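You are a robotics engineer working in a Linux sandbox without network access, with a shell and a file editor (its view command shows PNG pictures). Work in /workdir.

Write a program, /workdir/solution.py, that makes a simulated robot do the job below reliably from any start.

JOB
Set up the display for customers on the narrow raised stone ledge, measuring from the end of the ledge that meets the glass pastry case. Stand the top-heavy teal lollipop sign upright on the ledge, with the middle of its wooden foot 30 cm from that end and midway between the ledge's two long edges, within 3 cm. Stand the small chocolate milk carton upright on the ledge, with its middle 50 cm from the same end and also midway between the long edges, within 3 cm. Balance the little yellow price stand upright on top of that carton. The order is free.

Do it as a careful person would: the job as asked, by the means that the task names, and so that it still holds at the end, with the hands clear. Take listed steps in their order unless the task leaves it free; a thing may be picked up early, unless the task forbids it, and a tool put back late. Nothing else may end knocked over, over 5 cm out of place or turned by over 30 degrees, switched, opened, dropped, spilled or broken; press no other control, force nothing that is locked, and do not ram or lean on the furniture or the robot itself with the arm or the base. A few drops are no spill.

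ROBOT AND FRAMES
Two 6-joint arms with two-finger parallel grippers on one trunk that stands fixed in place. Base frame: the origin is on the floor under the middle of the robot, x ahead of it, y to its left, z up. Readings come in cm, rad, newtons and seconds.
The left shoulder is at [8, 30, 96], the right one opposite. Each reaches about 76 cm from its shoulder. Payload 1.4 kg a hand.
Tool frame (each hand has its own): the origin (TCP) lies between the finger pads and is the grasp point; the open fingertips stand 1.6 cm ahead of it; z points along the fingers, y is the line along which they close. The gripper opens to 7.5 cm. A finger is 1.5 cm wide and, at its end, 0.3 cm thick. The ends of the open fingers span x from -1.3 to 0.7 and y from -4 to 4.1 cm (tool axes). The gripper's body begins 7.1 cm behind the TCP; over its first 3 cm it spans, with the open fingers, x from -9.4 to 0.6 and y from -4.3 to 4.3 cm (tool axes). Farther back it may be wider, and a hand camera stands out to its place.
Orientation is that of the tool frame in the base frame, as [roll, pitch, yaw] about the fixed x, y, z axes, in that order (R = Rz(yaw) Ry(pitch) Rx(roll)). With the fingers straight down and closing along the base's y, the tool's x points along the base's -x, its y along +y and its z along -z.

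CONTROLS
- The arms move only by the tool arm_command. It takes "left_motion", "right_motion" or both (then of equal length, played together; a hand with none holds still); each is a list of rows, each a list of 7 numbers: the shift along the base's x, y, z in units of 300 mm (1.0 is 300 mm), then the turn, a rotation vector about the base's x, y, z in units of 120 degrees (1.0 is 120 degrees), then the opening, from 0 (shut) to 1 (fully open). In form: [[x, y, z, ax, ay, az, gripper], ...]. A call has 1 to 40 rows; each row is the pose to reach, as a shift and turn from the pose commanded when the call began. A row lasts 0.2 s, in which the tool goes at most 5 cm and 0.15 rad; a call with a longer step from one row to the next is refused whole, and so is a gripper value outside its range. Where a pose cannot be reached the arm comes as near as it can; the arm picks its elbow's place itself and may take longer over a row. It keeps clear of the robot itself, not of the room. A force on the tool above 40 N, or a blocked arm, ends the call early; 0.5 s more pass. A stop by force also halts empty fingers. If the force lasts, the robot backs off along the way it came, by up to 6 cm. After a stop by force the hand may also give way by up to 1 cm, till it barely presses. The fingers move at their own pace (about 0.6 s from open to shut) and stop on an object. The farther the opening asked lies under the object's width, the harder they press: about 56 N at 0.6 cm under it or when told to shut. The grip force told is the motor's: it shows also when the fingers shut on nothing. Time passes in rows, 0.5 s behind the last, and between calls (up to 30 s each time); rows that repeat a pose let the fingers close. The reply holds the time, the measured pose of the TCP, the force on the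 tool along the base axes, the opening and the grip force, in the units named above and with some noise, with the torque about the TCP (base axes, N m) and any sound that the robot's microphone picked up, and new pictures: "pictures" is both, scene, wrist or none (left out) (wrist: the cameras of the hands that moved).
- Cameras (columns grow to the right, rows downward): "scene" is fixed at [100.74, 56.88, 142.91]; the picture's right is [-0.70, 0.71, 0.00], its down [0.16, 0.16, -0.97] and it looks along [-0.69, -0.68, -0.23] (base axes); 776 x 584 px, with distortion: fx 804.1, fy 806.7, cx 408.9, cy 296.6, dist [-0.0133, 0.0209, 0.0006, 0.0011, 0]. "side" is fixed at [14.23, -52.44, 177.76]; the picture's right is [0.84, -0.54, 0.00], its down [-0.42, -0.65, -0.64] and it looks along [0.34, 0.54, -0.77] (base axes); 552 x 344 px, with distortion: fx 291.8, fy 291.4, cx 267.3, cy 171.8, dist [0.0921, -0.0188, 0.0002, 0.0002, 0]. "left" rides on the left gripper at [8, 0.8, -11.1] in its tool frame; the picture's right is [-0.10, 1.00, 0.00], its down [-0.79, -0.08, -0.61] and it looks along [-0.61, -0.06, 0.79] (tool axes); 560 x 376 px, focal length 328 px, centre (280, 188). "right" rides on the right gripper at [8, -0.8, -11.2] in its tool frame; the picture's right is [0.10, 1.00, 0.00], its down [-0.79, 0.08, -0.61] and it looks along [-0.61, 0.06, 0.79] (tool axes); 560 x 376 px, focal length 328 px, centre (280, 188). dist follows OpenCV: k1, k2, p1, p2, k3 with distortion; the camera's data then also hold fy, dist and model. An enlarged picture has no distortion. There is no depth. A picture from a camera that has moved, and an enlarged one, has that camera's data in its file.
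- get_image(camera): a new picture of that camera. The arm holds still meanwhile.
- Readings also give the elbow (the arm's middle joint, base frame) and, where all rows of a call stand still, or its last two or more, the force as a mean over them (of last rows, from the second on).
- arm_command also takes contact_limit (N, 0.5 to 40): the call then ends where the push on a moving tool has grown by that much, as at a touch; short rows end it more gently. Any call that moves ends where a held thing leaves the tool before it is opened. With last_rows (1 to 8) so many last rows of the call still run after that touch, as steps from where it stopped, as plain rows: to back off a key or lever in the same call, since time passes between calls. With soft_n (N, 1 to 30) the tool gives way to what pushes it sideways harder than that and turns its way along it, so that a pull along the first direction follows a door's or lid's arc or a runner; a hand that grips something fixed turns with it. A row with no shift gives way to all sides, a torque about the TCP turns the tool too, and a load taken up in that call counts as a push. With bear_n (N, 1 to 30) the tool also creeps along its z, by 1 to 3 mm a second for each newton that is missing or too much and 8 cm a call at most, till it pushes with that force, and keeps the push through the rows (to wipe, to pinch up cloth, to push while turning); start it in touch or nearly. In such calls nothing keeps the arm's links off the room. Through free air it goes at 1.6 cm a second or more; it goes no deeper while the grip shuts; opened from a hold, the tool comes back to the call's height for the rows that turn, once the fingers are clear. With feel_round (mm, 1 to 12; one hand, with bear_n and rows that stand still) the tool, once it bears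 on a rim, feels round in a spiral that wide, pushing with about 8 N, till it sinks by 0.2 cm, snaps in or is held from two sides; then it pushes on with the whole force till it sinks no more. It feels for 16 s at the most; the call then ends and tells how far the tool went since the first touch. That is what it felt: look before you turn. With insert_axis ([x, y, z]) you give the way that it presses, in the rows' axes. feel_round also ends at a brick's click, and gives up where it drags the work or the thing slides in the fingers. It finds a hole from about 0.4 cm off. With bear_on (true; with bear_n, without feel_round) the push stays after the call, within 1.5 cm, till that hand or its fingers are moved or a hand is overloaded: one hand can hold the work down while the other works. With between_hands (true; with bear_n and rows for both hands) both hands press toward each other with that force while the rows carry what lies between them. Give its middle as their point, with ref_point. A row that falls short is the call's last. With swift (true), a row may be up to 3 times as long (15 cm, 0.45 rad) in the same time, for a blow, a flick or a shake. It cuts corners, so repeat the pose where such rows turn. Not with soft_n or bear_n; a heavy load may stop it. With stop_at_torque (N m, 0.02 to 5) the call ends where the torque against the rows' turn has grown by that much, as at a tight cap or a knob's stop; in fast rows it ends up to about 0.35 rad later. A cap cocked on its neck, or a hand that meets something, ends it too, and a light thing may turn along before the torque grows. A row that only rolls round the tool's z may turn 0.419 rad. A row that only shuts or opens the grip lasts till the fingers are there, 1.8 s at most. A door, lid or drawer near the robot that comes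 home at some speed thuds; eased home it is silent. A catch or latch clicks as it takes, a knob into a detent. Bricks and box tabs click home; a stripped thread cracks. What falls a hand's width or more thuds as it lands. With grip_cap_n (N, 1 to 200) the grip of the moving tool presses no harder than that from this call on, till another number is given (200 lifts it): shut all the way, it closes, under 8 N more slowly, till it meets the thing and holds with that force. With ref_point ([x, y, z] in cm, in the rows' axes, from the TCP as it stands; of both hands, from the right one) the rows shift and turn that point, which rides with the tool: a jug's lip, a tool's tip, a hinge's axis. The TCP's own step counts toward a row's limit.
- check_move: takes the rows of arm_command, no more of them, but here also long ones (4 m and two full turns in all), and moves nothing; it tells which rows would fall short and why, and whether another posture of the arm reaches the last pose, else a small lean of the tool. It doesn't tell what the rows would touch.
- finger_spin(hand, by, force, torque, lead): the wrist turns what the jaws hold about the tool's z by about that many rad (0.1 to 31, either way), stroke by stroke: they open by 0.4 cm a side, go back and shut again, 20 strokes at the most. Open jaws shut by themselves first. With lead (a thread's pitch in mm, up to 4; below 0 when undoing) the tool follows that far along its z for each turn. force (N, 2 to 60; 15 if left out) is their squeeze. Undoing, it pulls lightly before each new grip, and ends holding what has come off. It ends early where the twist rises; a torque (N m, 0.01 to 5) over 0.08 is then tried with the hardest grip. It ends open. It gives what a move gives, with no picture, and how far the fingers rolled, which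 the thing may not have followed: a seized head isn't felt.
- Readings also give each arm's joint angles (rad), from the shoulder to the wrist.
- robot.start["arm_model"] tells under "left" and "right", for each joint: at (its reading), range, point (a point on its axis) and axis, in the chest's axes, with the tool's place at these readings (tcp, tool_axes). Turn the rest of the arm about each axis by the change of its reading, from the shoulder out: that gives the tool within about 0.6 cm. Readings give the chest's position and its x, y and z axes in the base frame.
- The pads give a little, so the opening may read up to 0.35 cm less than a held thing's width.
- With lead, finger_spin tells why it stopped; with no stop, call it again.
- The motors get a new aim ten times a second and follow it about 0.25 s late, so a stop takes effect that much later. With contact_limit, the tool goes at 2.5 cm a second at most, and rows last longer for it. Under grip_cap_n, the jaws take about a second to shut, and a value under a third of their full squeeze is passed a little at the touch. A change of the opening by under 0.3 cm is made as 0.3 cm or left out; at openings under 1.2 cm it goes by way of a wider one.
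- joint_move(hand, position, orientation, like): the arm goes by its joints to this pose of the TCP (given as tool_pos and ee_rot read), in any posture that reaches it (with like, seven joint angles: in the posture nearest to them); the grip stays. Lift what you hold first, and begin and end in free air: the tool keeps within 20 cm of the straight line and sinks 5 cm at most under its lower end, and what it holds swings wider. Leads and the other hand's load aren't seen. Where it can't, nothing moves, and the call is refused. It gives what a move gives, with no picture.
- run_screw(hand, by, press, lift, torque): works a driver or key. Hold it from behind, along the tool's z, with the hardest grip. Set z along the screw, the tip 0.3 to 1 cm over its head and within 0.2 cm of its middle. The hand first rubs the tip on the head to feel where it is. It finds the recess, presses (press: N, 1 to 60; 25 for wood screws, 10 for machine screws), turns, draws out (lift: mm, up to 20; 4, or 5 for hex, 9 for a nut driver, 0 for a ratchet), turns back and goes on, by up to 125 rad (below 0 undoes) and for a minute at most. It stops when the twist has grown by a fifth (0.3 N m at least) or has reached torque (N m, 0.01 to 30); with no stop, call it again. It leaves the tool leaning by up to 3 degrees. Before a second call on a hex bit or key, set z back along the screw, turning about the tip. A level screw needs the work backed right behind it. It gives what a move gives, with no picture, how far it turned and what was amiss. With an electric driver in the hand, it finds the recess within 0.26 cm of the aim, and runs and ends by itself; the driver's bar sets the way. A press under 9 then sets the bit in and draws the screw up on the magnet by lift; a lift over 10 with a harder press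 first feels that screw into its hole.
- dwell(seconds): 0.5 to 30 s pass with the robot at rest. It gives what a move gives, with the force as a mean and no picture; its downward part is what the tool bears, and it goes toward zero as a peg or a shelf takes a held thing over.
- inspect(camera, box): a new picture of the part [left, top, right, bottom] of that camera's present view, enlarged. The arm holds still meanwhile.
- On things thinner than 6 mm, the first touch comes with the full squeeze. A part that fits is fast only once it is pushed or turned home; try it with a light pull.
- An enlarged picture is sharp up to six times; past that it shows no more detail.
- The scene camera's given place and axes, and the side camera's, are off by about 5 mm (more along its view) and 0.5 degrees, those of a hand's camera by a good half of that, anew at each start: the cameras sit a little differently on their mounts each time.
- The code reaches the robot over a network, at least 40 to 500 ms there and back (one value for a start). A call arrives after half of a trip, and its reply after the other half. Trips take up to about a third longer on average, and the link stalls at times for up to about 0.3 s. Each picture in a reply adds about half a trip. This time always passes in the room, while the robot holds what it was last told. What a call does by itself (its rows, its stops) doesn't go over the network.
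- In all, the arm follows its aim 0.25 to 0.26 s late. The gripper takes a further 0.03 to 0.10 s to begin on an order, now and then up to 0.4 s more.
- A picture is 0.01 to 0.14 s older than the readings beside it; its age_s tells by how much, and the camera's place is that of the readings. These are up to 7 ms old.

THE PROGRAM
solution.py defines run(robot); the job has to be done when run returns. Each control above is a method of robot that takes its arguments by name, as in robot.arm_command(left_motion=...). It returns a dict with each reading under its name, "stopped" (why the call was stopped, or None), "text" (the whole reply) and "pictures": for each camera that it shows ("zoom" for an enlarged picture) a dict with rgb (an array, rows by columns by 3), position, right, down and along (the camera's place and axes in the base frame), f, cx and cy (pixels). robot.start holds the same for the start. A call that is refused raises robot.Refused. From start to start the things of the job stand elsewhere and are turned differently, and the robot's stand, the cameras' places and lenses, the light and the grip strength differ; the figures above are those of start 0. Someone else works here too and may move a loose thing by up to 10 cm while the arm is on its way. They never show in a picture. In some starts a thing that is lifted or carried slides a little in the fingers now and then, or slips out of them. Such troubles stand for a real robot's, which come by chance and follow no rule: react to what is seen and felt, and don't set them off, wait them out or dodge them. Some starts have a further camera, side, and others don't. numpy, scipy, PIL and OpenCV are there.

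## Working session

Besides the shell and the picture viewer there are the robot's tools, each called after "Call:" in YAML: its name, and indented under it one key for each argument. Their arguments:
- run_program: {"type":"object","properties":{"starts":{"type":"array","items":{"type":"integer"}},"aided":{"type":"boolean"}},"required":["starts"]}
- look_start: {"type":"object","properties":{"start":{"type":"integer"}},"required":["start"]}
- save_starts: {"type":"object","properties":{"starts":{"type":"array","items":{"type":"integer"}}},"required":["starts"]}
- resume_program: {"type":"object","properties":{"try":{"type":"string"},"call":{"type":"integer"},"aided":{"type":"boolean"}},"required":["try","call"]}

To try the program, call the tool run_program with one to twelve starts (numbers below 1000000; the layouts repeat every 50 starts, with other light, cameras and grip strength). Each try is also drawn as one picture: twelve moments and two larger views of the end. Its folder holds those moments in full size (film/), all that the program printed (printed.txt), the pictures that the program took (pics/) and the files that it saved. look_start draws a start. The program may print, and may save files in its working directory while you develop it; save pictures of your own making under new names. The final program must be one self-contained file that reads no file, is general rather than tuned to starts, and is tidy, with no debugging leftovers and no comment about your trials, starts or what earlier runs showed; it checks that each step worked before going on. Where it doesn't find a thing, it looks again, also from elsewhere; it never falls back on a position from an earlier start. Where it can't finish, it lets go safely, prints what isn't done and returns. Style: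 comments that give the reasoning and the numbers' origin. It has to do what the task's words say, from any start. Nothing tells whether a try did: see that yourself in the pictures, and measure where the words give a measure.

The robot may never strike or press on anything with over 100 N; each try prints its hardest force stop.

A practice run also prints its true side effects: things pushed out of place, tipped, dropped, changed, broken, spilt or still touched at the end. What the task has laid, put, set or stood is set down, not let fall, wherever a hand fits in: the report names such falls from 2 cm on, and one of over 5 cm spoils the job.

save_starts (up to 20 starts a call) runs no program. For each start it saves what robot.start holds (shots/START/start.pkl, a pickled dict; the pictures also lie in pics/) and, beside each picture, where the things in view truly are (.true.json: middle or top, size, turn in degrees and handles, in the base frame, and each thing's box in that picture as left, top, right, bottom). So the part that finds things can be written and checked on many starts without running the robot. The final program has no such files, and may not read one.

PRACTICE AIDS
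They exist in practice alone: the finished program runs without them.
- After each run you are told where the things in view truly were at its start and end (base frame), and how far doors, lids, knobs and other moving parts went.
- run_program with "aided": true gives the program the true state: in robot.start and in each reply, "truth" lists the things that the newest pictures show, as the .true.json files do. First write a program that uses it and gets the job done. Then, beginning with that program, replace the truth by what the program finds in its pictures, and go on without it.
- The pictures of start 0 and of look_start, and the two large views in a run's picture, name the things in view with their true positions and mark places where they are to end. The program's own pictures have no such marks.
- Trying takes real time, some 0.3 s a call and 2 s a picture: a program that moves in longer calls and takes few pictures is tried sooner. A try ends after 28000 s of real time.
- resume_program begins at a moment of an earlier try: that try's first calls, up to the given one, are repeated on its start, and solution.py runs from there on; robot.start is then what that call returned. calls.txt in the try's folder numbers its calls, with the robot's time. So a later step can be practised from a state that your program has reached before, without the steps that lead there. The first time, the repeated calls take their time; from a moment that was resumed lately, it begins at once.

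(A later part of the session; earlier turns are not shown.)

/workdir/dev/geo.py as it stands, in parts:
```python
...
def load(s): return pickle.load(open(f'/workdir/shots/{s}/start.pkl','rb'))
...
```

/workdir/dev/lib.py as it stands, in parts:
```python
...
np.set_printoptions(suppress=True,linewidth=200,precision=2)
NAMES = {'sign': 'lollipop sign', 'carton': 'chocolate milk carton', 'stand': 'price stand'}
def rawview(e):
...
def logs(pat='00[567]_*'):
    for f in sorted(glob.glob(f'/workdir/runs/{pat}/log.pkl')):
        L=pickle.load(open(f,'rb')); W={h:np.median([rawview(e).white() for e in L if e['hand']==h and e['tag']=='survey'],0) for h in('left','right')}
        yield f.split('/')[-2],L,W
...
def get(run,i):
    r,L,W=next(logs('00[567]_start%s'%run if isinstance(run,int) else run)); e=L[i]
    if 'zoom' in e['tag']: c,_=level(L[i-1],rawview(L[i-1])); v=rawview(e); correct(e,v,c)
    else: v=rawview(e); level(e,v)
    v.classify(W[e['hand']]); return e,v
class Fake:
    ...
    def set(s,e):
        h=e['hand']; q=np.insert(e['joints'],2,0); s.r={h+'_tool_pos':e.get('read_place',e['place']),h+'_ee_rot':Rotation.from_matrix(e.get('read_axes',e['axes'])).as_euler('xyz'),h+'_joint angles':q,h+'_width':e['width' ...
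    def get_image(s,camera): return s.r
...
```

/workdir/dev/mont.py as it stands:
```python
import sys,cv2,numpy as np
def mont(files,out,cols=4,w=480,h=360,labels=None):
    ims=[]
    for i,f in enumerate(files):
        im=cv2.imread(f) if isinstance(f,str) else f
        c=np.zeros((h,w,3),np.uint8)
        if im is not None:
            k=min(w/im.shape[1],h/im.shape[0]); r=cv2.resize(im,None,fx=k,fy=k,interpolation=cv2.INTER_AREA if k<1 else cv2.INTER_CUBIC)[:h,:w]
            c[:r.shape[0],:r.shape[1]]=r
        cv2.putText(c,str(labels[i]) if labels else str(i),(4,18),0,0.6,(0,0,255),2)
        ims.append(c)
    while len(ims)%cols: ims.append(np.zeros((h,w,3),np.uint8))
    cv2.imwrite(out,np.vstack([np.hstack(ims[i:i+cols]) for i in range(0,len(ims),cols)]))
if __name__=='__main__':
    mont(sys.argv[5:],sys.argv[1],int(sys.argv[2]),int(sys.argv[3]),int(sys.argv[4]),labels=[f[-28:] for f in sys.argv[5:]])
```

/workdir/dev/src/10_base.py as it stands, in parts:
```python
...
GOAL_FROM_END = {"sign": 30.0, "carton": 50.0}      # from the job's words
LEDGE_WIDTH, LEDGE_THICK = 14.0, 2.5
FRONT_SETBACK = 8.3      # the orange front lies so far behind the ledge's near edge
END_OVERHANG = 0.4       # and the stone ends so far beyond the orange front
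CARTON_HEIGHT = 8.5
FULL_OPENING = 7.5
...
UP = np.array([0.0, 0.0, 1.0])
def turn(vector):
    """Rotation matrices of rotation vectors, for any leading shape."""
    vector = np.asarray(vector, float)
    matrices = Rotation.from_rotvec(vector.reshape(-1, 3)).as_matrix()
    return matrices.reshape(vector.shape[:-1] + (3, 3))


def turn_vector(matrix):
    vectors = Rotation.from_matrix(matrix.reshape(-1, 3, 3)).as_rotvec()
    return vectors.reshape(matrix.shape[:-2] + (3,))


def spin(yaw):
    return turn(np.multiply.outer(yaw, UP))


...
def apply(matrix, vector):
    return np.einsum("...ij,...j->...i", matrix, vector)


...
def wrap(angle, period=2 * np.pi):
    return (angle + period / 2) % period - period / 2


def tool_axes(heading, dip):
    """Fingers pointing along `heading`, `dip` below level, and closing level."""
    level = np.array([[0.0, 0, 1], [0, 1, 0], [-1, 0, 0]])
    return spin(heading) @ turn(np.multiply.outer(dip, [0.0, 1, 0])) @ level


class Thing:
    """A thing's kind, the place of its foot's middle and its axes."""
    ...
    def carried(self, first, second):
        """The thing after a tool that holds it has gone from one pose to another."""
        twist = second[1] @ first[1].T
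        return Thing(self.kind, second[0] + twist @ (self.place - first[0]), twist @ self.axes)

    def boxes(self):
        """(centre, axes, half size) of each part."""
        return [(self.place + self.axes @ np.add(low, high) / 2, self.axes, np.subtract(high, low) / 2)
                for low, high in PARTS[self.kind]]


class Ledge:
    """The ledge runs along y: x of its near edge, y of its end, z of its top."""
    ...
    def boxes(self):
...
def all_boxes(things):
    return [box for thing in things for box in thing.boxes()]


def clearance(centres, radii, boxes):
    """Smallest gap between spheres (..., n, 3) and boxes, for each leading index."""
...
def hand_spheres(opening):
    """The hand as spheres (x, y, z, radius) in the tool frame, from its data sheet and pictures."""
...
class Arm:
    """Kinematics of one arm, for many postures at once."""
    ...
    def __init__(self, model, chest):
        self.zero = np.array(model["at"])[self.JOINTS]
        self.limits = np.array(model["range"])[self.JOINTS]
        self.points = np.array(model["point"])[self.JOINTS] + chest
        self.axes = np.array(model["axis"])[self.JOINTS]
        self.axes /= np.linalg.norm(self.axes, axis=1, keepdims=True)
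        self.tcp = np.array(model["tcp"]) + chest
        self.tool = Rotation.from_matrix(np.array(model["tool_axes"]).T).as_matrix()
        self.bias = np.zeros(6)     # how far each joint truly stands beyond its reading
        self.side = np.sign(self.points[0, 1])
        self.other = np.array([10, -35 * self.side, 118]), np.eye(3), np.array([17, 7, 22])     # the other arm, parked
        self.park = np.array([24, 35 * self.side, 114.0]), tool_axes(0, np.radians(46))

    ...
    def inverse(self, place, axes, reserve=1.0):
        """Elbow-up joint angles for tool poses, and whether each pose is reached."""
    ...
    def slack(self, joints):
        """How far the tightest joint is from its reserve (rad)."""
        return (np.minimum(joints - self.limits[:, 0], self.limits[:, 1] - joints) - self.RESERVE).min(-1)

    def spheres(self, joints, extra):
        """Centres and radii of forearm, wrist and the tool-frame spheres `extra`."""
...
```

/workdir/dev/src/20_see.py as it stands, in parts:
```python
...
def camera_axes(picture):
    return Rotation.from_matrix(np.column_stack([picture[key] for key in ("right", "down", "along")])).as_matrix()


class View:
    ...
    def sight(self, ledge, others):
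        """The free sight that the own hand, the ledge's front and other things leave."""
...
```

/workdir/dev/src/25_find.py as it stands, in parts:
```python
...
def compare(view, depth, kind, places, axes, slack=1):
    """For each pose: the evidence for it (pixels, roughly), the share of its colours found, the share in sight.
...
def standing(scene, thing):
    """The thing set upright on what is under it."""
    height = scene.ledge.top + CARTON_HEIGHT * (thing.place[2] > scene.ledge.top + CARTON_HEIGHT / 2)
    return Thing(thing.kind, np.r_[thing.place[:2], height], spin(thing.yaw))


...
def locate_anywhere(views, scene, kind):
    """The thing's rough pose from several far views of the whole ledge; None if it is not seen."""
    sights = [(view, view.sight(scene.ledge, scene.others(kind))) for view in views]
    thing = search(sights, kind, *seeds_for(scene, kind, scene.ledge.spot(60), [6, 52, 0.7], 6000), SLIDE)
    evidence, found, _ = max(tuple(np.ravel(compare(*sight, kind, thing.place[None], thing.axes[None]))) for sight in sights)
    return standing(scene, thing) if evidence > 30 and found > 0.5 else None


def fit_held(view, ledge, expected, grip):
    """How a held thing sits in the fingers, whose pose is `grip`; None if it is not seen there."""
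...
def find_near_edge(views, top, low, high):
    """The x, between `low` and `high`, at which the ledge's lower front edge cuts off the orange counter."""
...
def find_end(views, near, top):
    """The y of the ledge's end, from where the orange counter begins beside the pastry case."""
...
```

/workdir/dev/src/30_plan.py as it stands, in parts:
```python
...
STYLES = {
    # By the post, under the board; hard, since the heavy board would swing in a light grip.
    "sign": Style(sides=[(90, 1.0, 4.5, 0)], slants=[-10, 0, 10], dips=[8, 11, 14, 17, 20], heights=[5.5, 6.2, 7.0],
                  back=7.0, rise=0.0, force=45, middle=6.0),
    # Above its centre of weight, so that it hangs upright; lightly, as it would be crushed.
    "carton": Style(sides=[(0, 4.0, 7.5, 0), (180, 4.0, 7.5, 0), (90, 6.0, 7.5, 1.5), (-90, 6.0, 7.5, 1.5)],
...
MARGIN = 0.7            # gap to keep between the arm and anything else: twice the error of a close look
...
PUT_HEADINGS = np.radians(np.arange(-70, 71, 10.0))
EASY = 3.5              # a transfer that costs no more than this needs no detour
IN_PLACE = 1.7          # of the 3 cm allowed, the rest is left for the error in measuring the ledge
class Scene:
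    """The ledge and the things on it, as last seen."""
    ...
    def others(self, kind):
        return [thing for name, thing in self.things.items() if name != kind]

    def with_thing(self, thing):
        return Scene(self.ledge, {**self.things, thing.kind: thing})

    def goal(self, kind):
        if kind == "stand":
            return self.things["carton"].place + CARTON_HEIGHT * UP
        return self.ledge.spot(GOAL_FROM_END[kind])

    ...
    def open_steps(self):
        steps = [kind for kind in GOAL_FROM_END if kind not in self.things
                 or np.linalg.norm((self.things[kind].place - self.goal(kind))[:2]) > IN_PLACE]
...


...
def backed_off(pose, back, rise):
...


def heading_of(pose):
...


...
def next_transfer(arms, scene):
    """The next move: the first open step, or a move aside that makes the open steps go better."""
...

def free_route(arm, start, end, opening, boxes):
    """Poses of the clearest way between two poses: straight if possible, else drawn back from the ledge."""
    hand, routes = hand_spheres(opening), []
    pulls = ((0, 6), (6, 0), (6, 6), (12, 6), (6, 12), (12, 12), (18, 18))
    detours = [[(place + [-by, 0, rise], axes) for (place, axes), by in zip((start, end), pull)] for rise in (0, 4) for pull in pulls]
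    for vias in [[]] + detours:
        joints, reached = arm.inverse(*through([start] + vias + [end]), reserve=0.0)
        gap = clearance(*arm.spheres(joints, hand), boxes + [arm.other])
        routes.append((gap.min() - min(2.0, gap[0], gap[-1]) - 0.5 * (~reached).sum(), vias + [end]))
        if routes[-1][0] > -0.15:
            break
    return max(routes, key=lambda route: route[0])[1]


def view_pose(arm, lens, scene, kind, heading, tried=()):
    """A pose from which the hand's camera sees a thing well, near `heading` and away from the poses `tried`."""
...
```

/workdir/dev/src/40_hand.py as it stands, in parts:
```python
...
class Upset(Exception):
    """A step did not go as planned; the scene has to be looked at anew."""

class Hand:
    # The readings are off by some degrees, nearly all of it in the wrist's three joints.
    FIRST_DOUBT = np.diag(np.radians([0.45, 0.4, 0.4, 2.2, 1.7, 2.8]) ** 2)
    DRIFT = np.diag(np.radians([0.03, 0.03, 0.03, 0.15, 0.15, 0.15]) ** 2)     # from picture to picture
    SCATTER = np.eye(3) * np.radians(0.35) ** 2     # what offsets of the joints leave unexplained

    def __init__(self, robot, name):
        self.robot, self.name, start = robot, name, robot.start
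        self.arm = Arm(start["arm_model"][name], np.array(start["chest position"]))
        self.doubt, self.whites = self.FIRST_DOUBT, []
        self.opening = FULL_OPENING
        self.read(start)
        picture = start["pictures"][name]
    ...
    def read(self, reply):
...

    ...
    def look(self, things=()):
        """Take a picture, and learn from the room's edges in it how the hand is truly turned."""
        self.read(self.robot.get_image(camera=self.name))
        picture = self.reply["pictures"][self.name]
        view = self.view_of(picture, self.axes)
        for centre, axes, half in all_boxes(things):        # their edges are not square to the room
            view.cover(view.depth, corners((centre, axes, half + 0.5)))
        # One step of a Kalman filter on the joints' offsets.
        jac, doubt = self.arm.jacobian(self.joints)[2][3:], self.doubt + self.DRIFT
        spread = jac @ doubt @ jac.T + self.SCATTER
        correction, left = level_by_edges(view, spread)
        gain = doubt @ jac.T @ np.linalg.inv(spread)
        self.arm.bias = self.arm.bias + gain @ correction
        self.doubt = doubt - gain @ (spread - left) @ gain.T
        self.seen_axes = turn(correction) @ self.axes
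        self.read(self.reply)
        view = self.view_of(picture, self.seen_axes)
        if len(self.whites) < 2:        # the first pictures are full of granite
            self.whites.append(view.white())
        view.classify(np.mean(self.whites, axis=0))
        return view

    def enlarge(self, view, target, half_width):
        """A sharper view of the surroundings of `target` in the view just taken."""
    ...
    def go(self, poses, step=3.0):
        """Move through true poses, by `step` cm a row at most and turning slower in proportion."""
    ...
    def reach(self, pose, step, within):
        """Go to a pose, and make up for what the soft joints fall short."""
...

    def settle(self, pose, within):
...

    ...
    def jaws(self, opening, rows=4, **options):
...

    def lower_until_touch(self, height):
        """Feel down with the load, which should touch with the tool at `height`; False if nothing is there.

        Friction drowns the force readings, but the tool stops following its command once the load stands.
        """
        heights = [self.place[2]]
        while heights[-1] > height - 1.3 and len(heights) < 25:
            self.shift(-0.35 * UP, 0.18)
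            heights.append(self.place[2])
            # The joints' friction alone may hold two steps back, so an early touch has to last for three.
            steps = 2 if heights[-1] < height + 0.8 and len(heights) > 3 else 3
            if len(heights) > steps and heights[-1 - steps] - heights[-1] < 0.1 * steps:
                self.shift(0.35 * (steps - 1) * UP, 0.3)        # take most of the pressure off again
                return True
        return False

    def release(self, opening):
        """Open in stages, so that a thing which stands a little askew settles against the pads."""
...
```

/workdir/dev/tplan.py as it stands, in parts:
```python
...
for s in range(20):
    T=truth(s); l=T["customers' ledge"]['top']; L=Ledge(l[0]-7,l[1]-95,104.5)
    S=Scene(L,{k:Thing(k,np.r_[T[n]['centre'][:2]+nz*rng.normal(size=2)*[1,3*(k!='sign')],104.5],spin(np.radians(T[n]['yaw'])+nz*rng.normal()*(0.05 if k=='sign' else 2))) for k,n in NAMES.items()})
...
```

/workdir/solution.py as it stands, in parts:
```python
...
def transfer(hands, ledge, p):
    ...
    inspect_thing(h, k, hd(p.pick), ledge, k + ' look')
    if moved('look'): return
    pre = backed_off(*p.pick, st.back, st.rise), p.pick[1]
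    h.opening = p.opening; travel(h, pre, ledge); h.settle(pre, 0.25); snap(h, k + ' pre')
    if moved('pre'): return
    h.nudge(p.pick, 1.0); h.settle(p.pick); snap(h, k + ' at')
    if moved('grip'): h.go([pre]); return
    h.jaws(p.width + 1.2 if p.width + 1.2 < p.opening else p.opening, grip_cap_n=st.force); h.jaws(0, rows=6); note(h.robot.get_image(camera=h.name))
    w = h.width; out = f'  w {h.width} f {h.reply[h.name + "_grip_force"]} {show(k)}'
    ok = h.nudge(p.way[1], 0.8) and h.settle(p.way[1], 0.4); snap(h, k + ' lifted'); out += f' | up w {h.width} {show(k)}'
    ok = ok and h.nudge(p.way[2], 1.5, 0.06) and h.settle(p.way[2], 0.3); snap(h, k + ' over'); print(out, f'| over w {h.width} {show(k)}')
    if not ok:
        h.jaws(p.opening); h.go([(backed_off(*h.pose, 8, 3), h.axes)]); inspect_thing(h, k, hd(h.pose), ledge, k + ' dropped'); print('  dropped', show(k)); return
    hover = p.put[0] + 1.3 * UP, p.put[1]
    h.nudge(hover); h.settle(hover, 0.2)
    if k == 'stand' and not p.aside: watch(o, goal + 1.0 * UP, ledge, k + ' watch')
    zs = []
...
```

```bash
cd /workdir/dev/src
cat > 50_job.py <<'EOF'


# ----------------------------------------------------------------------------
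# The job
# ----------------------------------------------------------------------------
class Job:
    # Where along y each hand looks at the ledge from, and with which heading (degrees). A view takes in
    # about 55 cm of it. If something is not found, the next round looks from elsewhere.
    SURVEYS = [{"right": [(-48, 0), (-18, 0)], "left": [(11, 0), (36, 0)]},
               {"right": [(-40, -15), (-28, 20), (-4, -10)], "left": [(2, 20), (24, -20), (46, -10)]},
               {"right": [(-56, 0), (-34, 0), (-10, 20)], "left": [(18, 20), (30, 20), (44, -30)]}]

    def __init__(self, robot):
        self.robot = robot
        self.hands = {name: Hand(robot, name) for name in ("right", "left")}
        self.arms = {name: hand.arm for name, hand in self.hands.items()}
        self.scene = None
        self.lost = True        # whether the scene has to be surveyed
        self.checked = set()    # (hand, kind) of the close looks since a thing was last touched

    def obstacles(self):
        return self.scene.ledge.boxes() + all_boxes(self.scene.things.values()) if self.scene else []

    def look(self, hand):
        return hand.look(self.scene.things.values() if self.scene else ())

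    def park(self, hand):
        if np.linalg.norm(hand.place - hand.arm.park[0]) > 3:
            hand.go(free_route(hand.arm, hand.pose, hand.arm.park, hand.opening, self.obstacles()))

    def travel(self, hand, pose):
        for other in self.hands.values():
            if other is not hand:
                self.park(other)
        hand.go(free_route(hand.arm, hand.pose, pose, hand.opening, self.obstacles()))

    def raise_hands(self):
        """The hands start below the ledge: draw them back from its overhang, then go up."""
        for hand in self.hands.values():
            x, y, z = hand.place
            hand.go([(np.array([min(x, 26), y, z]), hand.axes),
                     (np.array([min(x, 26), y, max(z, 100)]), tool_axes(0, np.radians(80))), hand.arm.park])

    # ---- Looking ----

    def survey(self):
        """Find the ledge and the three things, with the fingers shut so that they hide less."""
        views = []
        for stations in self.SURVEYS:
            for name, hand in self.hands.items():
                hand.opening = 0.0
                for y, heading in stations[name]:
                    self.travel(hand, (np.array([29.0, y, 115.0]), tool_axes(np.radians(heading), np.radians(52))))
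                    views.append(self.look(hand))
            ledge = self.scene.ledge if self.scene else find_ledge(views)
            if ledge:
                scene = Scene(ledge, {})
                for kind in STYLES:     # the largest first, as they may hide the smaller
                    thing = locate_anywhere(views, scene, kind)
                    scene = scene.with_thing(thing) if thing else scene
                if len(scene.things) == len(STYLES):
                    self.scene, self.lost, self.checked = scene, False, set()
                    return
        raise Stuck("not found standing on the ledge: " + ", ".join(kind for kind in STYLES if kind not in scene.things)
                    if ledge else "the ledge was not found")

    def examine(self, hand, kind, heading):
        """Measure a thing from close by, with its neighbours and the ledge's edge, as that hand sees them."""
        tried = []
        while len(tried) < 3:
            cost, pose = view_pose(hand.arm, hand.lens, self.scene, kind, heading, tried)
            if np.isinf(cost):
                break
            hand.opening = FULL_OPENING
            self.travel(hand, pose)
            view, before = self.look(hand), self.scene.things[kind]
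            thing = locate(view, self.scene, kind)
            if kind == "stand":         # its card is too small for the plain picture
                sharp = hand.enlarge(view, (thing or before).place + STYLES[kind].middle * UP, 7.0)
                thing = locate(sharp, self.scene.with_thing(thing or before), kind, reach=2.0)
            tried.append(pose)
            if thing:
                self.adopt(view, thing)
                if np.linalg.norm(thing.place - before.place) < 4:      # else it was seen from too far aside
                    self.checked.add((hand.name, kind))
                    return
        raise Upset(f"the {kind} is not where it was")

    def adopt(self, view, thing):
        """Take over a measured thing. Heights are known worst, so all else is levelled with it."""
        scene = self.scene
        lift = thing.place[2] - standing(scene, thing).place[2]
        scene.ledge.top += lift
        for other in scene.things.values():
            other.place[2] += lift
        scene.things[thing.kind] = thing
        near = find_near_edge([view], scene.ledge.top, scene.ledge.near - 4, scene.ledge.near + 4)
        scene.ledge.near = near or scene.ledge.near
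        self.neighbours_moved(view, thing.kind)

    def neighbours_moved(self, view, kind):
        """Measure the other things that are near and in full view, and tell whether one has been moved."""
        moved = False
        for other in self.scene.others(kind):
            depth = view.sight(self.scene.ledge, self.scene.others(other.kind))
            in_sight = compare(view, depth, other.kind, other.place[None], other.axes[None])[2][0]
            thing = in_sight > 0.6 and np.linalg.norm(other.place - view.place) < 36 and locate(view, self.scene, other.kind)
            if thing:
                moved |= np.linalg.norm(thing.place - other.place) > 3
                self.scene.things[other.kind] = standing(self.scene, thing)
        return moved

    def check(self, kind):
        """Examine a thing with the hand that gets the better view of it."""
        def cost(hand):
            away = np.linalg.norm(hand.place - self.scene.things[kind].place)
            return view_pose(hand.arm, hand.lens, self.scene, kind, 0.0)[0] + away / 20
        self.examine(min(self.hands.values(), key=cost), kind, 0.0)

    # ---- Moving a thing ----

    def approach(self, hand, plan):
        """Bring the open fingers round the thing; False if a last look shows that it has been moved."""
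        style, thing = STYLES[plan.kind], self.scene.things[plan.kind]
        start = backed_off(plan.pick, style.back, style.rise)
        hand.opening = plan.opening
        self.travel(hand, start)
        hand.settle(start, 0.25)
        view = self.look(hand)
        seen = locate(view, self.scene, plan.kind)
        # From here the stand's card is nearly edge-on: it may not show at all, and its distance never does well.
        edge_on = plan.kind == "stand"
        if seen:
            along, across, _ = spin(-heading_of(plan.pick)) @ (seen.place - thing.place)
            if abs(across) > 1.3 or abs(along) > (4.5 if edge_on else 2.5):
                self.scene.things[plan.kind] = standing(self.scene, seen)
                return False
        elif not edge_on:
            return False
        if self.neighbours_moved(view, plan.kind):
            return False
        hand.reach(plan.pick, 1.0, 0.12)
        return True

    def grip(self, hand, plan):
        """Close on the thing, slowly over the last centimetre; False if the width is not the thing's."""
        hand.jaws(min(plan.width + 1.2, plan.opening), grip_cap_n=STYLES[plan.kind].force)
        hand.jaws(0.0, rows=6)
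        return holds(hand, plan)

    def see_load(self, hand, plan):
        """Note how the load sits in the fingers now. The stand is edge-on to the camera and cannot be seen."""
        expected = plan.held.carried(plan.pick, hand.pose)
        view = hand.look(self.scene.others(plan.kind) + [expected])
        if plan.kind != "stand":
            grip = hand.place, hand.seen_axes
            expected = plan.held.carried(plan.pick, grip)
            seen = fit_held(view, self.scene.ledge, expected, grip)
            # The fit is good to 0.5 cm and 3 degrees, so less than that is not taken for a slide.
            if seen and (np.linalg.norm(seen.place - expected.place) > 0.6 or seen.axes[:, 2] @ expected.axes[:, 2] < np.cos(0.07)):
                plan.held = seen.carried(grip, plan.pick)

    def carry(self, hand, plan, goal):
        """Take the load along the plan's height to over `goal`, and set it down there; False if it finds no support."""
        for _ in range(2):
            put = upright_pose(hand.arm, self.scene, plan, goal)
            over = put[0] + (plan.way[1][0] - plan.put[0]) + (plan.put[0][2] - goal[1][0][2]) * UP, put[1]
            hand.go([(np.r_[hand.place[:2], over[0][2]], hand.axes), over], 1.5)
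            hand.settle(over, 0.3)
            before = plan.held
            self.see_load(hand, plan)
            if plan.held is before:
                break
        put = upright_pose(hand.arm, self.scene, plan, goal)
        hand.reach((put[0] + 1.8 * UP, put[1]), 0.6, 0.2)
        if not holds(hand, plan):
            raise Upset(f"the {plan.kind} is no longer in the fingers")
        return hand.lower_until_touch(put[0][2])

    def let_go(self, hand, plan):
        style = STYLES[plan.kind]
        hand.release(plan.opening)
        hand.go([backed_off(hand.pose, style.back, style.rise)], 1.0)

    def transfer(self, plan):
        hand, kind = self.hands[plan.hand], plan.kind
        self.checked = set()
        if not self.approach(hand, plan):
            return
        source = self.scene.things[kind], plan.pick
        unloaded = hand.arm.bias, hand.doubt
        try:
            if self.grip(hand, plan):
                hand.doubt = hand.doubt + Hand.SAG * (kind != "stand")
                hand.reach(plan.way[0], 0.8, 0.4)
                self.see_load(hand, plan)
                if not self.carry(hand, plan, (plan.result, plan.put)):
                    print(f"Nothing is under the {kind}; taking it back.")
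                    self.carry(hand, plan, source)
                self.scene.things[kind] = standing(self.scene, plan.held.carried(plan.pick, hand.pose))
        except Upset as upset:
            print(f"While moving the {kind}, {upset}.")
            self.scene.things[kind] = standing(self.scene, plan.held.carried(plan.pick, hand.pose))
            if holds(hand, plan):
                hand.lower_until_touch(self.scene.ledge.top + plan.pick[0][2] - source[0].place[2])
        finally:
            self.let_go(hand, plan)
            hand.arm.bias, hand.doubt = unloaded
            hand.read(hand.reply)
        self.examine(hand, kind, heading_of(hand.pose))

    # ---- The whole ----

    def step(self):
        """Do the next look or move; True once fresh looks have shown everything in its place."""
        if self.lost:
            self.survey()
            for kind in reversed(STYLES):
                self.check(kind)
        if not self.scene.open_steps():
            unchecked = [kind for kind in reversed(STYLES) if all(kind != seen for _, seen in self.checked)]
            for kind in unchecked:
                self.check(kind)
            return not self.scene.open_steps()
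        plan = next_transfer(self.arms, self.scene)
        if plan is None:
            raise Stuck("there is no safe grip for the next step")
        # Each arm has its own errors, so the hand that works has to measure for itself.
        looks = [("carton", plan.put)] * (plan.result.place[2] > self.scene.ledge.top + 1) + [(plan.kind, plan.pick)]
        looks = [(kind, pose) for kind, pose in looks if (plan.hand, kind) not in self.checked]
        for kind, pose in looks:
            self.examine(self.hands[plan.hand], kind, heading_of(pose))
        if not looks:
            self.transfer(plan)
        return False

    def work(self):
        self.raise_hands()
        upsets = 0
        for _ in range(30):     # an undisturbed job takes about eight
            try:
                if self.step():
                    return
            except (Upset, self.robot.Refused) as upset:
                print(f"Looking again: {upset}.")
                self.lost, upsets = True, upsets + 1
                if upsets > 3:
                    break
        raise Stuck("too many attempts failed")


def holds(hand, plan):
    """Whether the fingers stand as far apart as the thing is wide. The stand may be held by its foot, too."""
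    return 0.03 < hand.width < 1.5 if plan.kind == "stand" else abs(hand.width - plan.width) < 0.5


def run(robot):
    job = Job(robot)
    try:
        job.work()
        print("The sign, the carton and the price stand are in place.")
    except (Stuck, Upset, robot.Refused) as trouble:
        steps = job.scene.open_steps() if job.scene else list(STYLES)
        print(f"Stopped, since {trouble}. Not done: {', '.join(steps) or 'the last check'}.")
    for hand in job.hands.values():
        try:
            job.park(hand)
        except (Upset, robot.Refused) as trouble:
            print(f"Not parked: {trouble}.")
EOF
python3 - <<'EOF'
s=open('40_hand.py').read()
s=s.replace('''class Hand:
''','''class Stuck(Exception):
    """The job cannot be finished."""


class Hand:
''',1)
s=s.replace('''    SCATTER =''','''    SAG = np.diag(np.radians([0, 0.4, 0.4, 1.5, 0.5, 0.5]) ** 2)               # more under a load
    SCATTER =''')
open('40_hand.py','w').write(s)

s=open('25_find.py').read()
s+='''

def find_ledge(views):
    """The ledge as the views show it, or None. The orange counter under it makes the clearest edges."""
    edges = [edge for edge in (find_near_edge([view], LEDGE_HEIGHT, 32, 60) for view in views) if edge]
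    end = find_end(views, np.median(edges), LEDGE_HEIGHT) if len(edges) >= 2 else None
    return None if end is None else Ledge(np.median(edges), end, LEDGE_HEIGHT)
'''
open('25_find.py','w').write(s)

s=open('10_base.py').read()
s=s.replace('''LEDGE_WIDTH, LEDGE_THICK = 14.0, 2.5
''','''LEDGE_WIDTH, LEDGE_THICK = 14.0, 2.5
LEDGE_HEIGHT = 104.5     # over the floor; each close look corrects it
''')
open('10_base.py','w').write(s)

s=open('30_plan.py').read()
s=s.replace('''def free_route''','''def upright_pose(arm, scene, plan, goal):
    """The tool's pose that puts the load, as it now sits in the fingers, on its spot and as upright as the arm can.

    `goal` is the thing as it is to stand, with the tool's pose that was planned for that.
    """
    thing, planned = goal
    arrival = plan.held.carried(plan.pick, planned)
    twists = turn(np.outer([1, 0.7, 0.4, 0], np.cross(arrival.axes[:, 2], UP)))
    places, axes = thing.place + apply(twists, planned[0] - arrival.place), twists @ planned[1]
    joints, reached = arm.inverse(places, axes, reserve=0.5)
    gap = clearance(*arm.spheres(joints, hand_spheres(plan.opening)), scene.ledge.boxes() + all_boxes(scene.others(plan.kind)))
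    best = np.argmax(np.r_[(reached & (gap > MARGIN))[:-1], True])
    return places[best], axes[best]


def free_route''')
open('30_plan.py','w').write(s)
EOF
cat > 95_dev.py <<'EOF'


# ======== development diagnostics (not part of the final program) ========
import pickle, time, traceback
LOG, TR = [], {}
NAMES = {'sign': 'lollipop sign', 'carton': 'chocolate milk carton', 'stand': 'price stand'}
TAG = ['']
def _t(k):
    t = TR.get(NAMES[k])
    return t and Thing(k, t['centre'][:2] + [t['centre'][2] - {'sign': 12.45, 'carton': 4.25, 'stand': 1.6}[k]], spin(np.radians(t['yaw'])))
def _s(k):
    t = TR.get(NAMES[k]); return f"{t['centre']} y{t['yaw']:.0f} t{t['tilt']}".replace(', ', ',') if t else ''
def _f(v): return '(' + ','.join(f'{x:.1f}' for x in v) + ')'
def _e(th):
    t = _t(th.kind); return f"{_f(th.place - t.place)}{np.degrees(wrap(th.yaw - t.yaw, np.pi)):.0f}" if t else _f(th.place)
def P(*a): print(*a, file=OUT, flush=True)
OUT = open('dev.txt', 'w')
def _note(r):
    for t in r.get('truth', []): TR[t['name']] = t
def wrapm(cls, name):
    def deco(f):
        old = getattr(cls, name); setattr(cls, name, lambda *a, **k: f(old, *a, **k)); return f
    return deco
@wrapm(Hand, 'view_of')
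def _(old, h, pic, axes):
    v = old(h, pic, axes); _note(h.reply)
    if axes is getattr(h, 'seen_axes', None):
        LOG.append(dict(tag=TAG[0] + ' zoom' * (pic['f'] > 340), hand=h.name, pic=pic, place=h.place, axes=axes, read_place=h.read_place, read_axes=h.read_axes, joints=h.joints, width=h.width,
                        truth=dict(TR), clock=h.reply['clock'], vplace=v.place, vaxes=v.axes, white=np.mean(h.whites, 0) if h.whites else None, scene=pickle.loads(pickle.dumps(
                            JOB[0].scene and (vars(JOB[0].scene.ledge), {k: (t.place, t.axes) for k, t in JOB[0].scene.things.items()})))))
    return v
JOB = []
@wrapm(Job, 'work')
def _(old, j): JOB.append(j); _note(j.robot.start); return old(j)
@wrapm(Job, 'survey')
def _(old, j):
    TAG[0] = 'survey'; n = len(LOG); old(j); l = TR.get("customers' ledge"); L = j.scene.ledge
    P('survey', len(LOG) - n, _f([L.near - l['top'][0] + 7, L.end - l['top'][1] + 95]) if l else vars(L), *[_e(t) for t in j.scene.things.values()])
@wrapm(Job, 'examine')
def _(old, j, h, k, hd):
    TAG[0] = k + ' look'; n = len(LOG); old(j, h, k, hd); l = TR.get("customers' ledge")
    P(f'  look#{n}-{len(LOG)-1} {k[:2]} {h.name[0]}', _e(j.scene.things[k]), f"near {j.scene.ledge.near - (l['top'][0] - 7 if l else 0):.1f}", _s(k))
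@wrapm(Job, 'transfer')
def _(old, j, p):
    aside = np.linalg.norm(p.result.place - j.scene.goal(p.kind)) > .5
    P(f"{p.kind}{'*' * int(aside)} {p.hand[0]} c{p.cost:.1f} w{p.width} az{np.degrees(heading_of(p.pick)):.0f}>{np.degrees(heading_of(p.put)):.0f} dip{np.degrees(-np.arcsin(p.pick[1][2, 2])):.0f} up{p.way[0][0][2] - p.pick[0][2]:.1f} t{j.hands[p.hand].reply['clock']:.0f}")
    old(j, p)
_locate = locate
def locate(view, scene, kind, reach=12.0):
    r = _locate(view, scene, kind, reach)
    if TAG[0] == kind + ' pre':
        P(f'  pre#{len(LOG)-1}', r and _f(spin(-heading_of((0, LOG[-1]['axes']))) @ (r.place - scene.things[kind].place)), _s(kind))
    elif r is None or np.linalg.norm(r.place - scene.things[kind].place) > 2.5: P(f'    #{len(LOG)-1} {TAG[0]}: {kind}', r and _f(r.place - scene.things[kind].place), r and _e(r))
    return r
@wrapm(Job, 'approach')
def _(old, j, h, p):
    TAG[0] = p.kind + ' pre'; r = old(j, h, p)
    if not r: P('  APPROACH ABANDONED')
    return r
@wrapm(Job, 'grip')
def _(old, j, h, p):
    r = old(j, h, p); P('  grip', h.width, h.reply[h.name + '_grip_force'], r); return r
@wrapm(Job, 'see_load')
def _(old, j, h, p):
    TAG[0] = p.kind + ' held'; b = p.held; old(j, h, p); t = p.held.carried(p.pick, h.pose)
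    P(f'  held#{len(LOG)-1} w{h.width}', _s(p.kind), _e(t), '' if b is p.held else f"SLID {_f(p.held.place - b.place)} tilt {np.degrees(np.arccos(t.axes[2, 2])):.0f}")
@wrapm(Hand, 'lower_until_touch')
def _(old, h, z):
    zs = []; sh = h.shift
    def shift(v, s): sh(v, s); zs.append(round(float(h.place[2] - z), 2))
    h.shift = shift
    try: r = old(h, z)
    finally: del h.shift
    P('  down', *zs, r, h.width); return r
_run = run
def run(robot):
    t0 = time.process_time()
    try: _run(robot)
    except Exception: P(traceback.format_exc()); raise
    finally:
        P('clock', max(h.reply['clock'] for h in JOB[0].hands.values()), 'cpu', round(time.process_time() - t0)); pickle.dump(LOG, open('log.pkl', 'wb'))
EOF
cat > ../build.sh <<'EOF'
#!/bin/sh
# build.sh [dev]
cd /workdir/dev/src
cat 10_base.py 20_see.py 25_find.py 30_plan.py 40_hand.py 50_job.py > /workdir/solution.py
[ "$1" = dev ] && cat 95_dev.py >> /workdir/solution.py
python3 -m py_compile /workdir/solution.py && wc -l /workdir/solution.py
EOF
chmod +x ../build.sh; ../build.sh dev; cd ..; cat > t11.py <<'EOF'
from lib import *
exec(open('src/50_job.py').read())
d=load(0); arms={h:Arm(d['arm_model'][h],np.array(d['chest position'])) for h in('left','right')}
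for S in Job.SURVEYS:
    for n,st in S.items():
        for y,hd in st:
            j,ok=arms[n].inverse(np.array([29.,y,115]),tool_axes(np.radians(hd),np.radians(52)),reserve=0); c,r=arms[n].spheres(j,hand_spheres(0)); print(n,y,hd,ok,round(arms[n].slack(j),2),clearance(c,r,[arms[n].other]).round(1),end=' | ')
    print()
for a in arms.values(): j,ok=a.inverse(*a.park); c,r=a.spheres(j,hand_spheres(7.5)); print(j,ok,a.slack(j),(c-r[:,None]).min(0),(c+r[:,None]).max(0))
EOF
python3 t11.py; timeout 400 python3 tplan.py | sed -n '3,4p'
```

```text
1385 /workdir/solution.py
right -48 0 True -0.01 54.1 | right -18 0 True 0.05 38.3 | left 11 0 True -0.02 30.1 | left 36 0 True 0.1 51.4 | 
right -40 -15 True 0.14 51.0 | right -28 20 True 0.09 50.7 | right -4 -10 False -0.06 20.6 | left 2 20 False -0.24 14.6 | left 24 -20 True 0.12 46.7 | left 46 -10 False -0.06 54.2 | 
right -56 0 False -0.06 60.8 | right -34 0 True 0.11 52.0 | right -10 20 True 0.14 32.0 | left 18 20 False -0.06 35.1 | left 30 20 True 0.06 50.4 | left 44 -30 False -0.06 56.4 | 
[-0.48 -0.6   1.68  1.35  1.24 -0.36] True 0.1254934712767149 [ -9.67  19.79 112.49] [ 26.96  41.65 138.94]
[-0.48 -0.6   1.68  1.35  1.24 -0.36] True 0.12559816245860295 [ -9.66 -41.65 112.49] [ 26.96 -19.79 138.94]
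 0 | si r c0.1 h5.5 d11 up2 | st* l c5.6 w0 az-68>-40 d37 up2 | ca l c0.6 w4 az-67>-40 d31 up5 | st l c0.8 w0 az-40>-40 d14 up11  2.5
 1 | si r c4.0 h5.5 d17 up2 | ca l c0.1 w4 az8>0 d24 up5 | st l c0.9 w0 az11>0 d14 up11  1.0
```

```bash
cd /workdir/dev; sed -i 's/np.array(\[10, -35 \* self.side, 118\])/np.array([10, -32 * self.side, 118])/; s/np.array(\[24, 35 \* self.side, 114.0\])/np.array([24, 32 * self.side, 114.0])/' src/10_base.py; cat > t11.py <<'EOF'
from lib import *
d=load(0); arm=Arm(d['arm_model']['left'],np.array(d['chest position']))
for z,dip in((115,52),(114,50),(114,47)):
  print(z,dip)
  for hd in(-30,-15,0,15,30):
    ys=np.arange(0,61,5.); j,ok=arm.inverse(np.c_[0*ys+29,ys,0*ys+z],tool_axes(np.radians(hd+0*ys),np.radians(dip+0*ys)),reserve=0); print(f'{hd:4d}',np.where(ok,arm.slack(j),-1))
EOF
python3 t11.py
```

```text
115 52
 -30 [ 0.12  0.17  0.18  0.17  0.14  0.08 -0.01 -1.   -1.   -1.   -1.   -1.   -1.  ]
 -15 [-0.04  0.06  0.1   0.13  0.14  0.12  0.08  0.02 -0.06 -1.   -1.   -1.   -1.  ]
   0 [-1.   -1.   -0.04  0.02  0.07  0.1   0.12  0.1   0.07  0.02 -0.04 -1.   -1.  ]
  15 [-1.   -1.   -1.   -1.   -0.06  0.02  0.08  0.12  0.14  0.13  0.1   0.06 -0.04]
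  30 [-1.   -1.   -1.   -1.   -1.   -1.   -0.01  0.08  0.14  0.17  0.18  0.17  0.12]
114 50
 -30 [ 0.23  0.26  0.27  0.26  0.22  0.16  0.06 -0.06 -1.   -1.   -1.   -1.   -1.  ]
 -15 [ 0.08  0.15  0.19  0.21  0.21  0.2   0.16  0.09  0.01 -1.   -1.   -1.   -1.  ]
   0 [-1.   -0.03  0.05  0.1   0.15  0.18  0.19  0.18  0.15  0.1   0.05 -0.03 -1.  ]
  15 [-1.   -1.   -1.   -1.    0.01  0.09  0.16  0.2   0.21  0.21  0.19  0.15  0.08]
  30 [-1.   -1.   -1.   -1.   -1.   -0.06  0.06  0.16  0.22  0.26  0.27  0.26  0.23]
114 47
 -30 [ 0.31  0.34  0.34  0.32  0.28  0.21  0.1  -0.03 -1.   -1.   -1.   -1.   -1.  ]
 -15 [ 0.16  0.22  0.26  0.27  0.27  0.26  0.21  0.14  0.05 -0.04 -1.   -1.   -1.  ]
   0 [-1.    0.02  0.1   0.15  0.2   0.23  0.25  0.23  0.2   0.15  0.1   0.02 -1.  ]
  15 [-1.   -1.   -1.   -0.04  0.05  0.14  0.21  0.26  0.27  0.27  0.26  0.22  0.16]
  30 [-1.   -1.   -1.   -1.   -1.   -0.03  0.1   0.21  0.28  0.32  0.34  0.34  0.31]
```

```bash
cd /workdir/dev; python3 - <<'EOF'
s=open('src/50_job.py').read()
a=s.index('               {"right": [(-40, -15)'); b=s.index('    def __init__')
s=s[:a]+'''               {"right": [(-40, -15), (-26, 20), (-4, 25)], "left": [(4, -25), (24, -20), (46, 10)]},
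               {"right": [(-54, -10), (-34, 0), (-22, -15)], "left": [(22, 15), (32, 25), (38, -12)]}]

'''+s[b:]
s=s.replace("np.array([29.0, y, 115.0]), tool_axes(np.radians(heading), np.radians(52))","np.array([29.0, y, 114.0]), tool_axes(np.radians(heading), np.radians(50))")
open('src/50_job.py','w').write(s)
EOF
./build.sh dev
```

```text
1385 /workdir/solution.py
```

Call:
run_program:
  starts: [100,101]
  aided: true

```text
start 100: the program crashed; ended at 11 s after 4 calls; force stops 0; side effects: none; picture: runs/008_start100/film.png
truly, at the start (base frame, cm): lollipop sign middle [50.0, -18.2, 116.9], turned -90.0 degrees; customers' ledge top [51.2, 36.2, 104.5], turned -90.0 degrees; chocolate milk carton middle [51.3, 14.8, 108.7], turned 113.0 degrees; price stand middle [51.1, 0.5, 106.1], turned 92.0 degrees; tumbler middle [65.0, 21.0, 94.6], turned -90.0 degrees; espresso cup middle [70.5, 31.0, 92.8], turned 10.0 degrees; steel milk jug middle [65.5, 9.5, 95.5], turned 0.0 degrees
truly, at the end (base frame, cm): lollipop sign middle [50.0, -18.2, 116.9], turned -90.0 degrees; customers' ledge top [51.2, 36.2, 104.5], turned -90.0 degrees; chocolate milk carton middle [51.3, 14.8, 108.7], turned 113.0 degrees; price stand middle [51.1, 0.5, 106.1], turned 92.0 degrees
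Traceback (most recent call last):
  File "solution.py", line 1382, in run
    try: _run(robot)
         ~~~~^^^^^^^
  File "solution.py", line 1295, in run
    job.work()
    ~~~~~~~~^^
  File "solution.py", line 1326, in <lambda>
    old = getattr(cls, name); setattr(cls, name, lambda *a, **k: f(old, *a, **k)); return f
                                                                 ~^^^^^^^^^^^^^^
  File "solution.py", line 1338, in _
    def _(old, j): JOB.append(j); _note(j.robot.start); return old(j)
                                                               ~~~^^^
  File "solution.py", line 1277, in work
    if self.step():
       ~~~~~~~~~^^
  File "solution.py", line 1252, in step
    self.survey()
    ~~~~~~~~~~~^^
  File "solution.py", line 1326, in <lambda>
    old = getattr(cls, name); setattr(cls, name, lambda *a, **k: f(old, *a, **k)); return f
                                                                 ~^^^^^^^^^^^^^^
  File "solution.py", line 1341, in _
    TAG[0] = 'survey'; n = len(LOG); old(j); l = TR.get("customers' ledge"); L = j.scene.ledge
                                     ~~~^^^
  File "solution.py", line 1089, in survey
    views.append(self.look(hand))
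                 ~~~~~~~~~^^^^^^
  File "solution.py", line 1060, in look
    return hand.look(self.scene.things.values() if self.scene else ())
           ~~~~~~~~~^^^^^^^^^^^^^^^^^^^^^^^^^^^^^^^^^^^^^^^^^^^^^^^^^^
  File "solution.py", line 945, in look
    self.read(self.robot.get_image(camera=self.name))
    ~~~~~~~~~^^^^^^^^^^^^^^^^^^^^^^^^^^^^^^^^^^^^^^^^
  File "solution.py", line 925, in read
    self.reply, self.width = reply, reply[self.name + "_width"]
                                    ~~~~~^^^^^^^^^^^^^^^^^^^^^^
KeyError: 'right_width'

start 101: the program crashed; ended at 9 s after 4 calls; force stops 0; side effects: none; picture: runs/008_start101/film.png
truly, at the start (base frame, cm): lollipop sign middle [60.9, -0.3, 116.9], turned -90.0 degrees; customers' ledge top [56.2, 46.2, 104.5], turned -90.0 degrees; chocolate milk carton middle [55.9, 22.6, 108.7], turned 8.0 degrees; price stand middle [58.8, 17.2, 106.1], turned 21.0 degrees; tumbler middle [70.0, 31.0, 94.6], turned -90.0 degrees; steel milk jug middle [70.5, 19.5, 95.5], turned 0.0 degrees; sugar pourer middle [68.5, 8.5, 96.7], turned -90.0 degrees
truly, at the end (base frame, cm): lollipop sign middle [60.9, -0.3, 116.9], turned -90.0 degrees; customers' ledge top [56.2, 46.2, 104.5], turned -90.0 degrees; chocolate milk carton middle [55.9, 22.6, 108.7], turned 8.0 degrees; price stand middle [58.8, 17.2, 106.1], turned 21.0 degrees
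Traceback (most recent call last):
  File "solution.py", line 1382, in run
    try: _run(robot)
         ~~~~^^^^^^^
  File "solution.py", line 1295, in run
    job.work()
    ~~~~~~~~^^
  File "solution.py", line 1326, in <lambda>
    old = getattr(cls, name); setattr(cls, name, lambda *a, **k: f(old, *a, **k)); return f
                                                                 ~^^^^^^^^^^^^^^
  File "solution.py", line 1338, in _
    def _(old, j): JOB.append(j); _note(j.robot.start); return old(j)
                                                               ~~~^^^
  File "solution.py", line 1277, in work
    if self.step():
       ~~~~~~~~~^^
  File "solution.py", line 1252, in step
    self.survey()
    ~~~~~~~~~~~^^
  File "solution.py", line 1326, in <lambda>
    old = getattr(cls, name); setattr(cls, name, lambda *a, **k: f(old, *a, **k)); return f
                                                                 ~^^^^^^^^^^^^^^
  File "solution.py", line 1341, in _
    TAG[0] = 'survey'; n = len(LOG); old(j); l = TR.get("customers' ledge"); L = j.scene.ledge
                                     ~~~^^^
  File "solution.py", line 1089, in survey
    views.append(self.look(hand))
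                 ~~~~~~~~~^^^^^^
  File "solution.py", line 1060, in look
    return hand.look(self.scene.things.values() if self.scene else ())
           ~~~~~~~~~^^^^^^^^^^^^^^^^^^^^^^^^^^^^^^^^^^^^^^^^^^^^^^^^^^
  File "solution.py", line 945, in look
    self.read(self.robot.get_image(camera=self.name))
    ~~~~~~~~~^^^^^^^^^^^^^^^^^^^^^^^^^^^^^^^^^^^^^^^^
  File "solution.py", line 925, in read
    self.reply, self.width = reply, reply[self.name + "_width"]
                                    ~~~~~^^^^^^^^^^^^^^^^^^^^^^
KeyError: 'right_width'
```

```bash
cd /workdir/dev; cat > t12.py <<'EOF'
from lib import *
R=[]
for run,L,W in logs('007_*'):
    for h in('left','right'):
        E=[e for e in L if e['hand']==h]
        P=np.array([e['axes'].T@(e['pic']['position']-e['place']) for e in E]); A=np.array([e['axes'].T@camera_axes(e['pic']) for e in E]); A=np.degrees(turn_vector(A@A[0].T))
        R.append(np.c_[P-np.median(P,0),A-np.median(A,0)])
print(np.percentile(np.abs(np.vstack(R)),[50,90,100],axis=0))
EOF
python3 t12.py
python3 - <<'EOF'
s=open('/workdir/dev/src/40_hand.py').read()
s=s.replace('''        self.read(self.robot.get_image(camera=self.name))
        picture = self.reply["pictures"][self.name]
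''','''        picture = self.robot.get_image(camera=self.name)["pictures"][self.name]
''')
open('/workdir/dev/src/40_hand.py','w').write(s)
s=open('/workdir/dev/src/95_dev.py').read()
s=s.replace("v = old(h, pic, axes); _note(h.reply)","v = old(h, pic, axes)")
s=s.replace('''def run(robot):
    t0''','''class Spy:
    def __init__(s, r): s.r, s.start, s.Refused = r, r.start, r.Refused
    def __getattr__(s, n):
        def call(**k): r = getattr(s.r, n)(**k); _note(r); return r
        return call
def run(robot):
    robot = Spy(robot)
    t0''')
s=s.replace("except Exception: P(traceback.format_exc()); raise","except Exception: print(traceback.format_exc()[-600:])")
open('/workdir/dev/src/95_dev.py','w').write(s)
EOF
./build.sh dev
```

```text
[[0.01 0.02 0.01 0.04 0.03 0.02]
 [0.03 0.05 0.03 0.11 0.08 0.07]
 [0.17 0.15 0.1  0.25 0.57 0.39]]
1390 /workdir/solution.py
```

Call:
run_program:
  starts: [100,101]
  aided: true

```text
start 100: the program ran to its end; ended at 42 s after 19 calls; force stops 0; side effects: none; picture: runs/009_start100/film.png
truly, at the start (base frame, cm): lollipop sign middle [50.0, -18.2, 116.9], turned -90.0 degrees; customers' ledge top [51.2, 36.2, 104.5], turned -90.0 degrees; chocolate milk carton middle [51.3, 14.8, 108.7], turned 113.0 degrees; price stand middle [51.1, 0.5, 106.1], turned 92.0 degrees; tumbler middle [65.0, 21.0, 94.6], turned -90.0 degrees; espresso cup middle [70.5, 31.0, 92.8], turned 10.0 degrees; steel milk jug middle [65.5, 9.5, 95.5], turned 0.0 degrees
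truly, at the end (base frame, cm): lollipop sign middle [50.0, -18.2, 116.9], turned -90.0 degrees; customers' ledge top [51.2, 36.2, 104.5], turned -90.0 degrees; chocolate milk carton middle [51.3, 14.8, 108.7], turned 113.0 degrees; price stand middle [51.1, 0.5, 106.1], turned 92.0 degrees; sugar pourer middle [63.5, -1.5, 96.7], turned -90.0 degrees; steel milk jug middle [65.5, 9.5, 95.5], turned 0.0 degrees
                 ~^^^^^^^^^^^^^^
  File "solution.py", line 1337, in _
    def _(old, j): JOB.append(j); _note(j.robot.start); return old(j)
                                                               ~~~^^^
  File "solution.py", line 1276, in work
    if self.step():
       ~~~~~~~~~^^
  File "solution.py", line 1263, in step
    looks = [("carton", plan.put)] * (plan.result.place[2] > self.scene.ledge.top + 1) + [(plan.kind, plan.pick)]
            ~~~~~~~~~~~~~~~~~~~~~~~^~~~~~~~~~~~~~~~~~~~~~~~~~~~~~~~~~~~~~~~~~~~~~~~~~~
TypeError: can't multiply sequence by non-int of type 'numpy.bool'

start 101: the program ran to its end; ended at 36 s after 18 calls; force stops 0; side effects: none; picture: runs/009_start101/film.png
truly, at the start (base frame, cm): lollipop sign middle [60.9, -0.3, 116.9], turned -90.0 degrees; customers' ledge top [56.2, 46.2, 104.5], turned -90.0 degrees; chocolate milk carton middle [55.9, 22.6, 108.7], turned 8.0 degrees; price stand middle [58.8, 17.2, 106.1], turned 21.0 degrees; tumbler middle [70.0, 31.0, 94.6], turned -90.0 degrees; steel milk jug middle [70.5, 19.5, 95.5], turned 0.0 degrees; sugar pourer middle [68.5, 8.5, 96.7], turned -90.0 degrees
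truly, at the end (base frame, cm): lollipop sign middle [60.9, -0.3, 116.9], turned -90.0 degrees; customers' ledge top [56.2, 46.2, 104.5], turned -90.0 degrees; chocolate milk carton middle [55.9, 22.6, 108.7], turned 8.0 degrees; price stand middle [58.8, 17.2, 106.1], turned 21.0 degrees; sugar pourer middle [68.5, 8.5, 96.7], turned -90.0 degrees; steel milk jug middle [70.5, 19.5, 95.5], turned 0.0 degrees; sponge middle [79.5, 13.5, 91.6]; tumbler middle [70.0, 31.0, 94.6], turned -90.0 degrees; tongs middle [90.1, -1.0, 91.5], turned 0.0 degrees
                 ~^^^^^^^^^^^^^^
  File "solution.py", line 1337, in _
    def _(old, j): JOB.append(j); _note(j.robot.start); return old(j)
                                                               ~~~^^^
  File "solution.py", line 1276, in work
    if self.step():
       ~~~~~~~~~^^
  File "solution.py", line 1263, in step
    looks = [("carton", plan.put)] * (plan.result.place[2] > self.scene.ledge.top + 1) + [(plan.kind, plan.pick)]
            ~~~~~~~~~~~~~~~~~~~~~~~^~~~~~~~~~~~~~~~~~~~~~~~~~~~~~~~~~~~~~~~~~~~~~~~~~~
TypeError: can't multiply sequence by non-int of type 'numpy.bool'
```

```bash
cd /workdir/dev; python3 - <<'EOF'
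s=open('src/50_job.py').read()
s=s.replace('''        looks = [("carton", plan.put)] * (plan.result.place[2] > self.scene.ledge.top + 1) + [(plan.kind, plan.pick)]
''','''        looks = [("carton", plan.put)] if plan.result.place[2] > self.scene.ledge.top + 1 else []
        looks.append((plan.kind, plan.pick))
''')
open('src/50_job.py','w').write(s)
EOF
./build.sh dev; cat ../runs/009_*/dev.txt
```

```text
1391 /workdir/solution.py
survey 4 (0.4,-0.3) (0.3,0.1,0.0)2 (-0.2,0.5,0.0)-2 (1.0,0.3,0.0)-1
  look#4-5 st l (0.1,0.4,0.3)1 near 0.4 [51.1,0.5,106.1] y92 t0
  look#6-6 ca l (-0.4,0.7,0.2)3 near 0.4 [51.3,14.8,108.7] y113 t0
  look#7-7 si r (-0.2,0.1,0.5)0 near 0.4 [50.0,-18.2,116.9] y-90 t0
clock 41.3 cpu 7
survey 4 (0.4,0.3) (-0.9,-0.6,0.0)-0 (-1.6,0.2,0.0)8 (-6.9,1.3,0.0)-12
    #5 stand look: stand (-2.3,-2.1,-0.1) (-9.2,0.1,1.3)14
  look#4-5 st l (-9.2,0.1,1.3)14 near 0.4 [58.8,17.2,106.1] y21 t0
    #6 carton look: stand (8.2,-1.3,-0.0) (-1.0,-1.2,0.2)1
  look#6-6 ca l (-1.4,-0.5,0.3)-1 near 0.4 [55.9,22.6,108.7] y8 t0
  look#7-7 si l (-1.5,-0.3,0.7)-0 near 0.4 [60.9,-0.3,116.9] y-90 t0
clock 35.8 cpu 8
```

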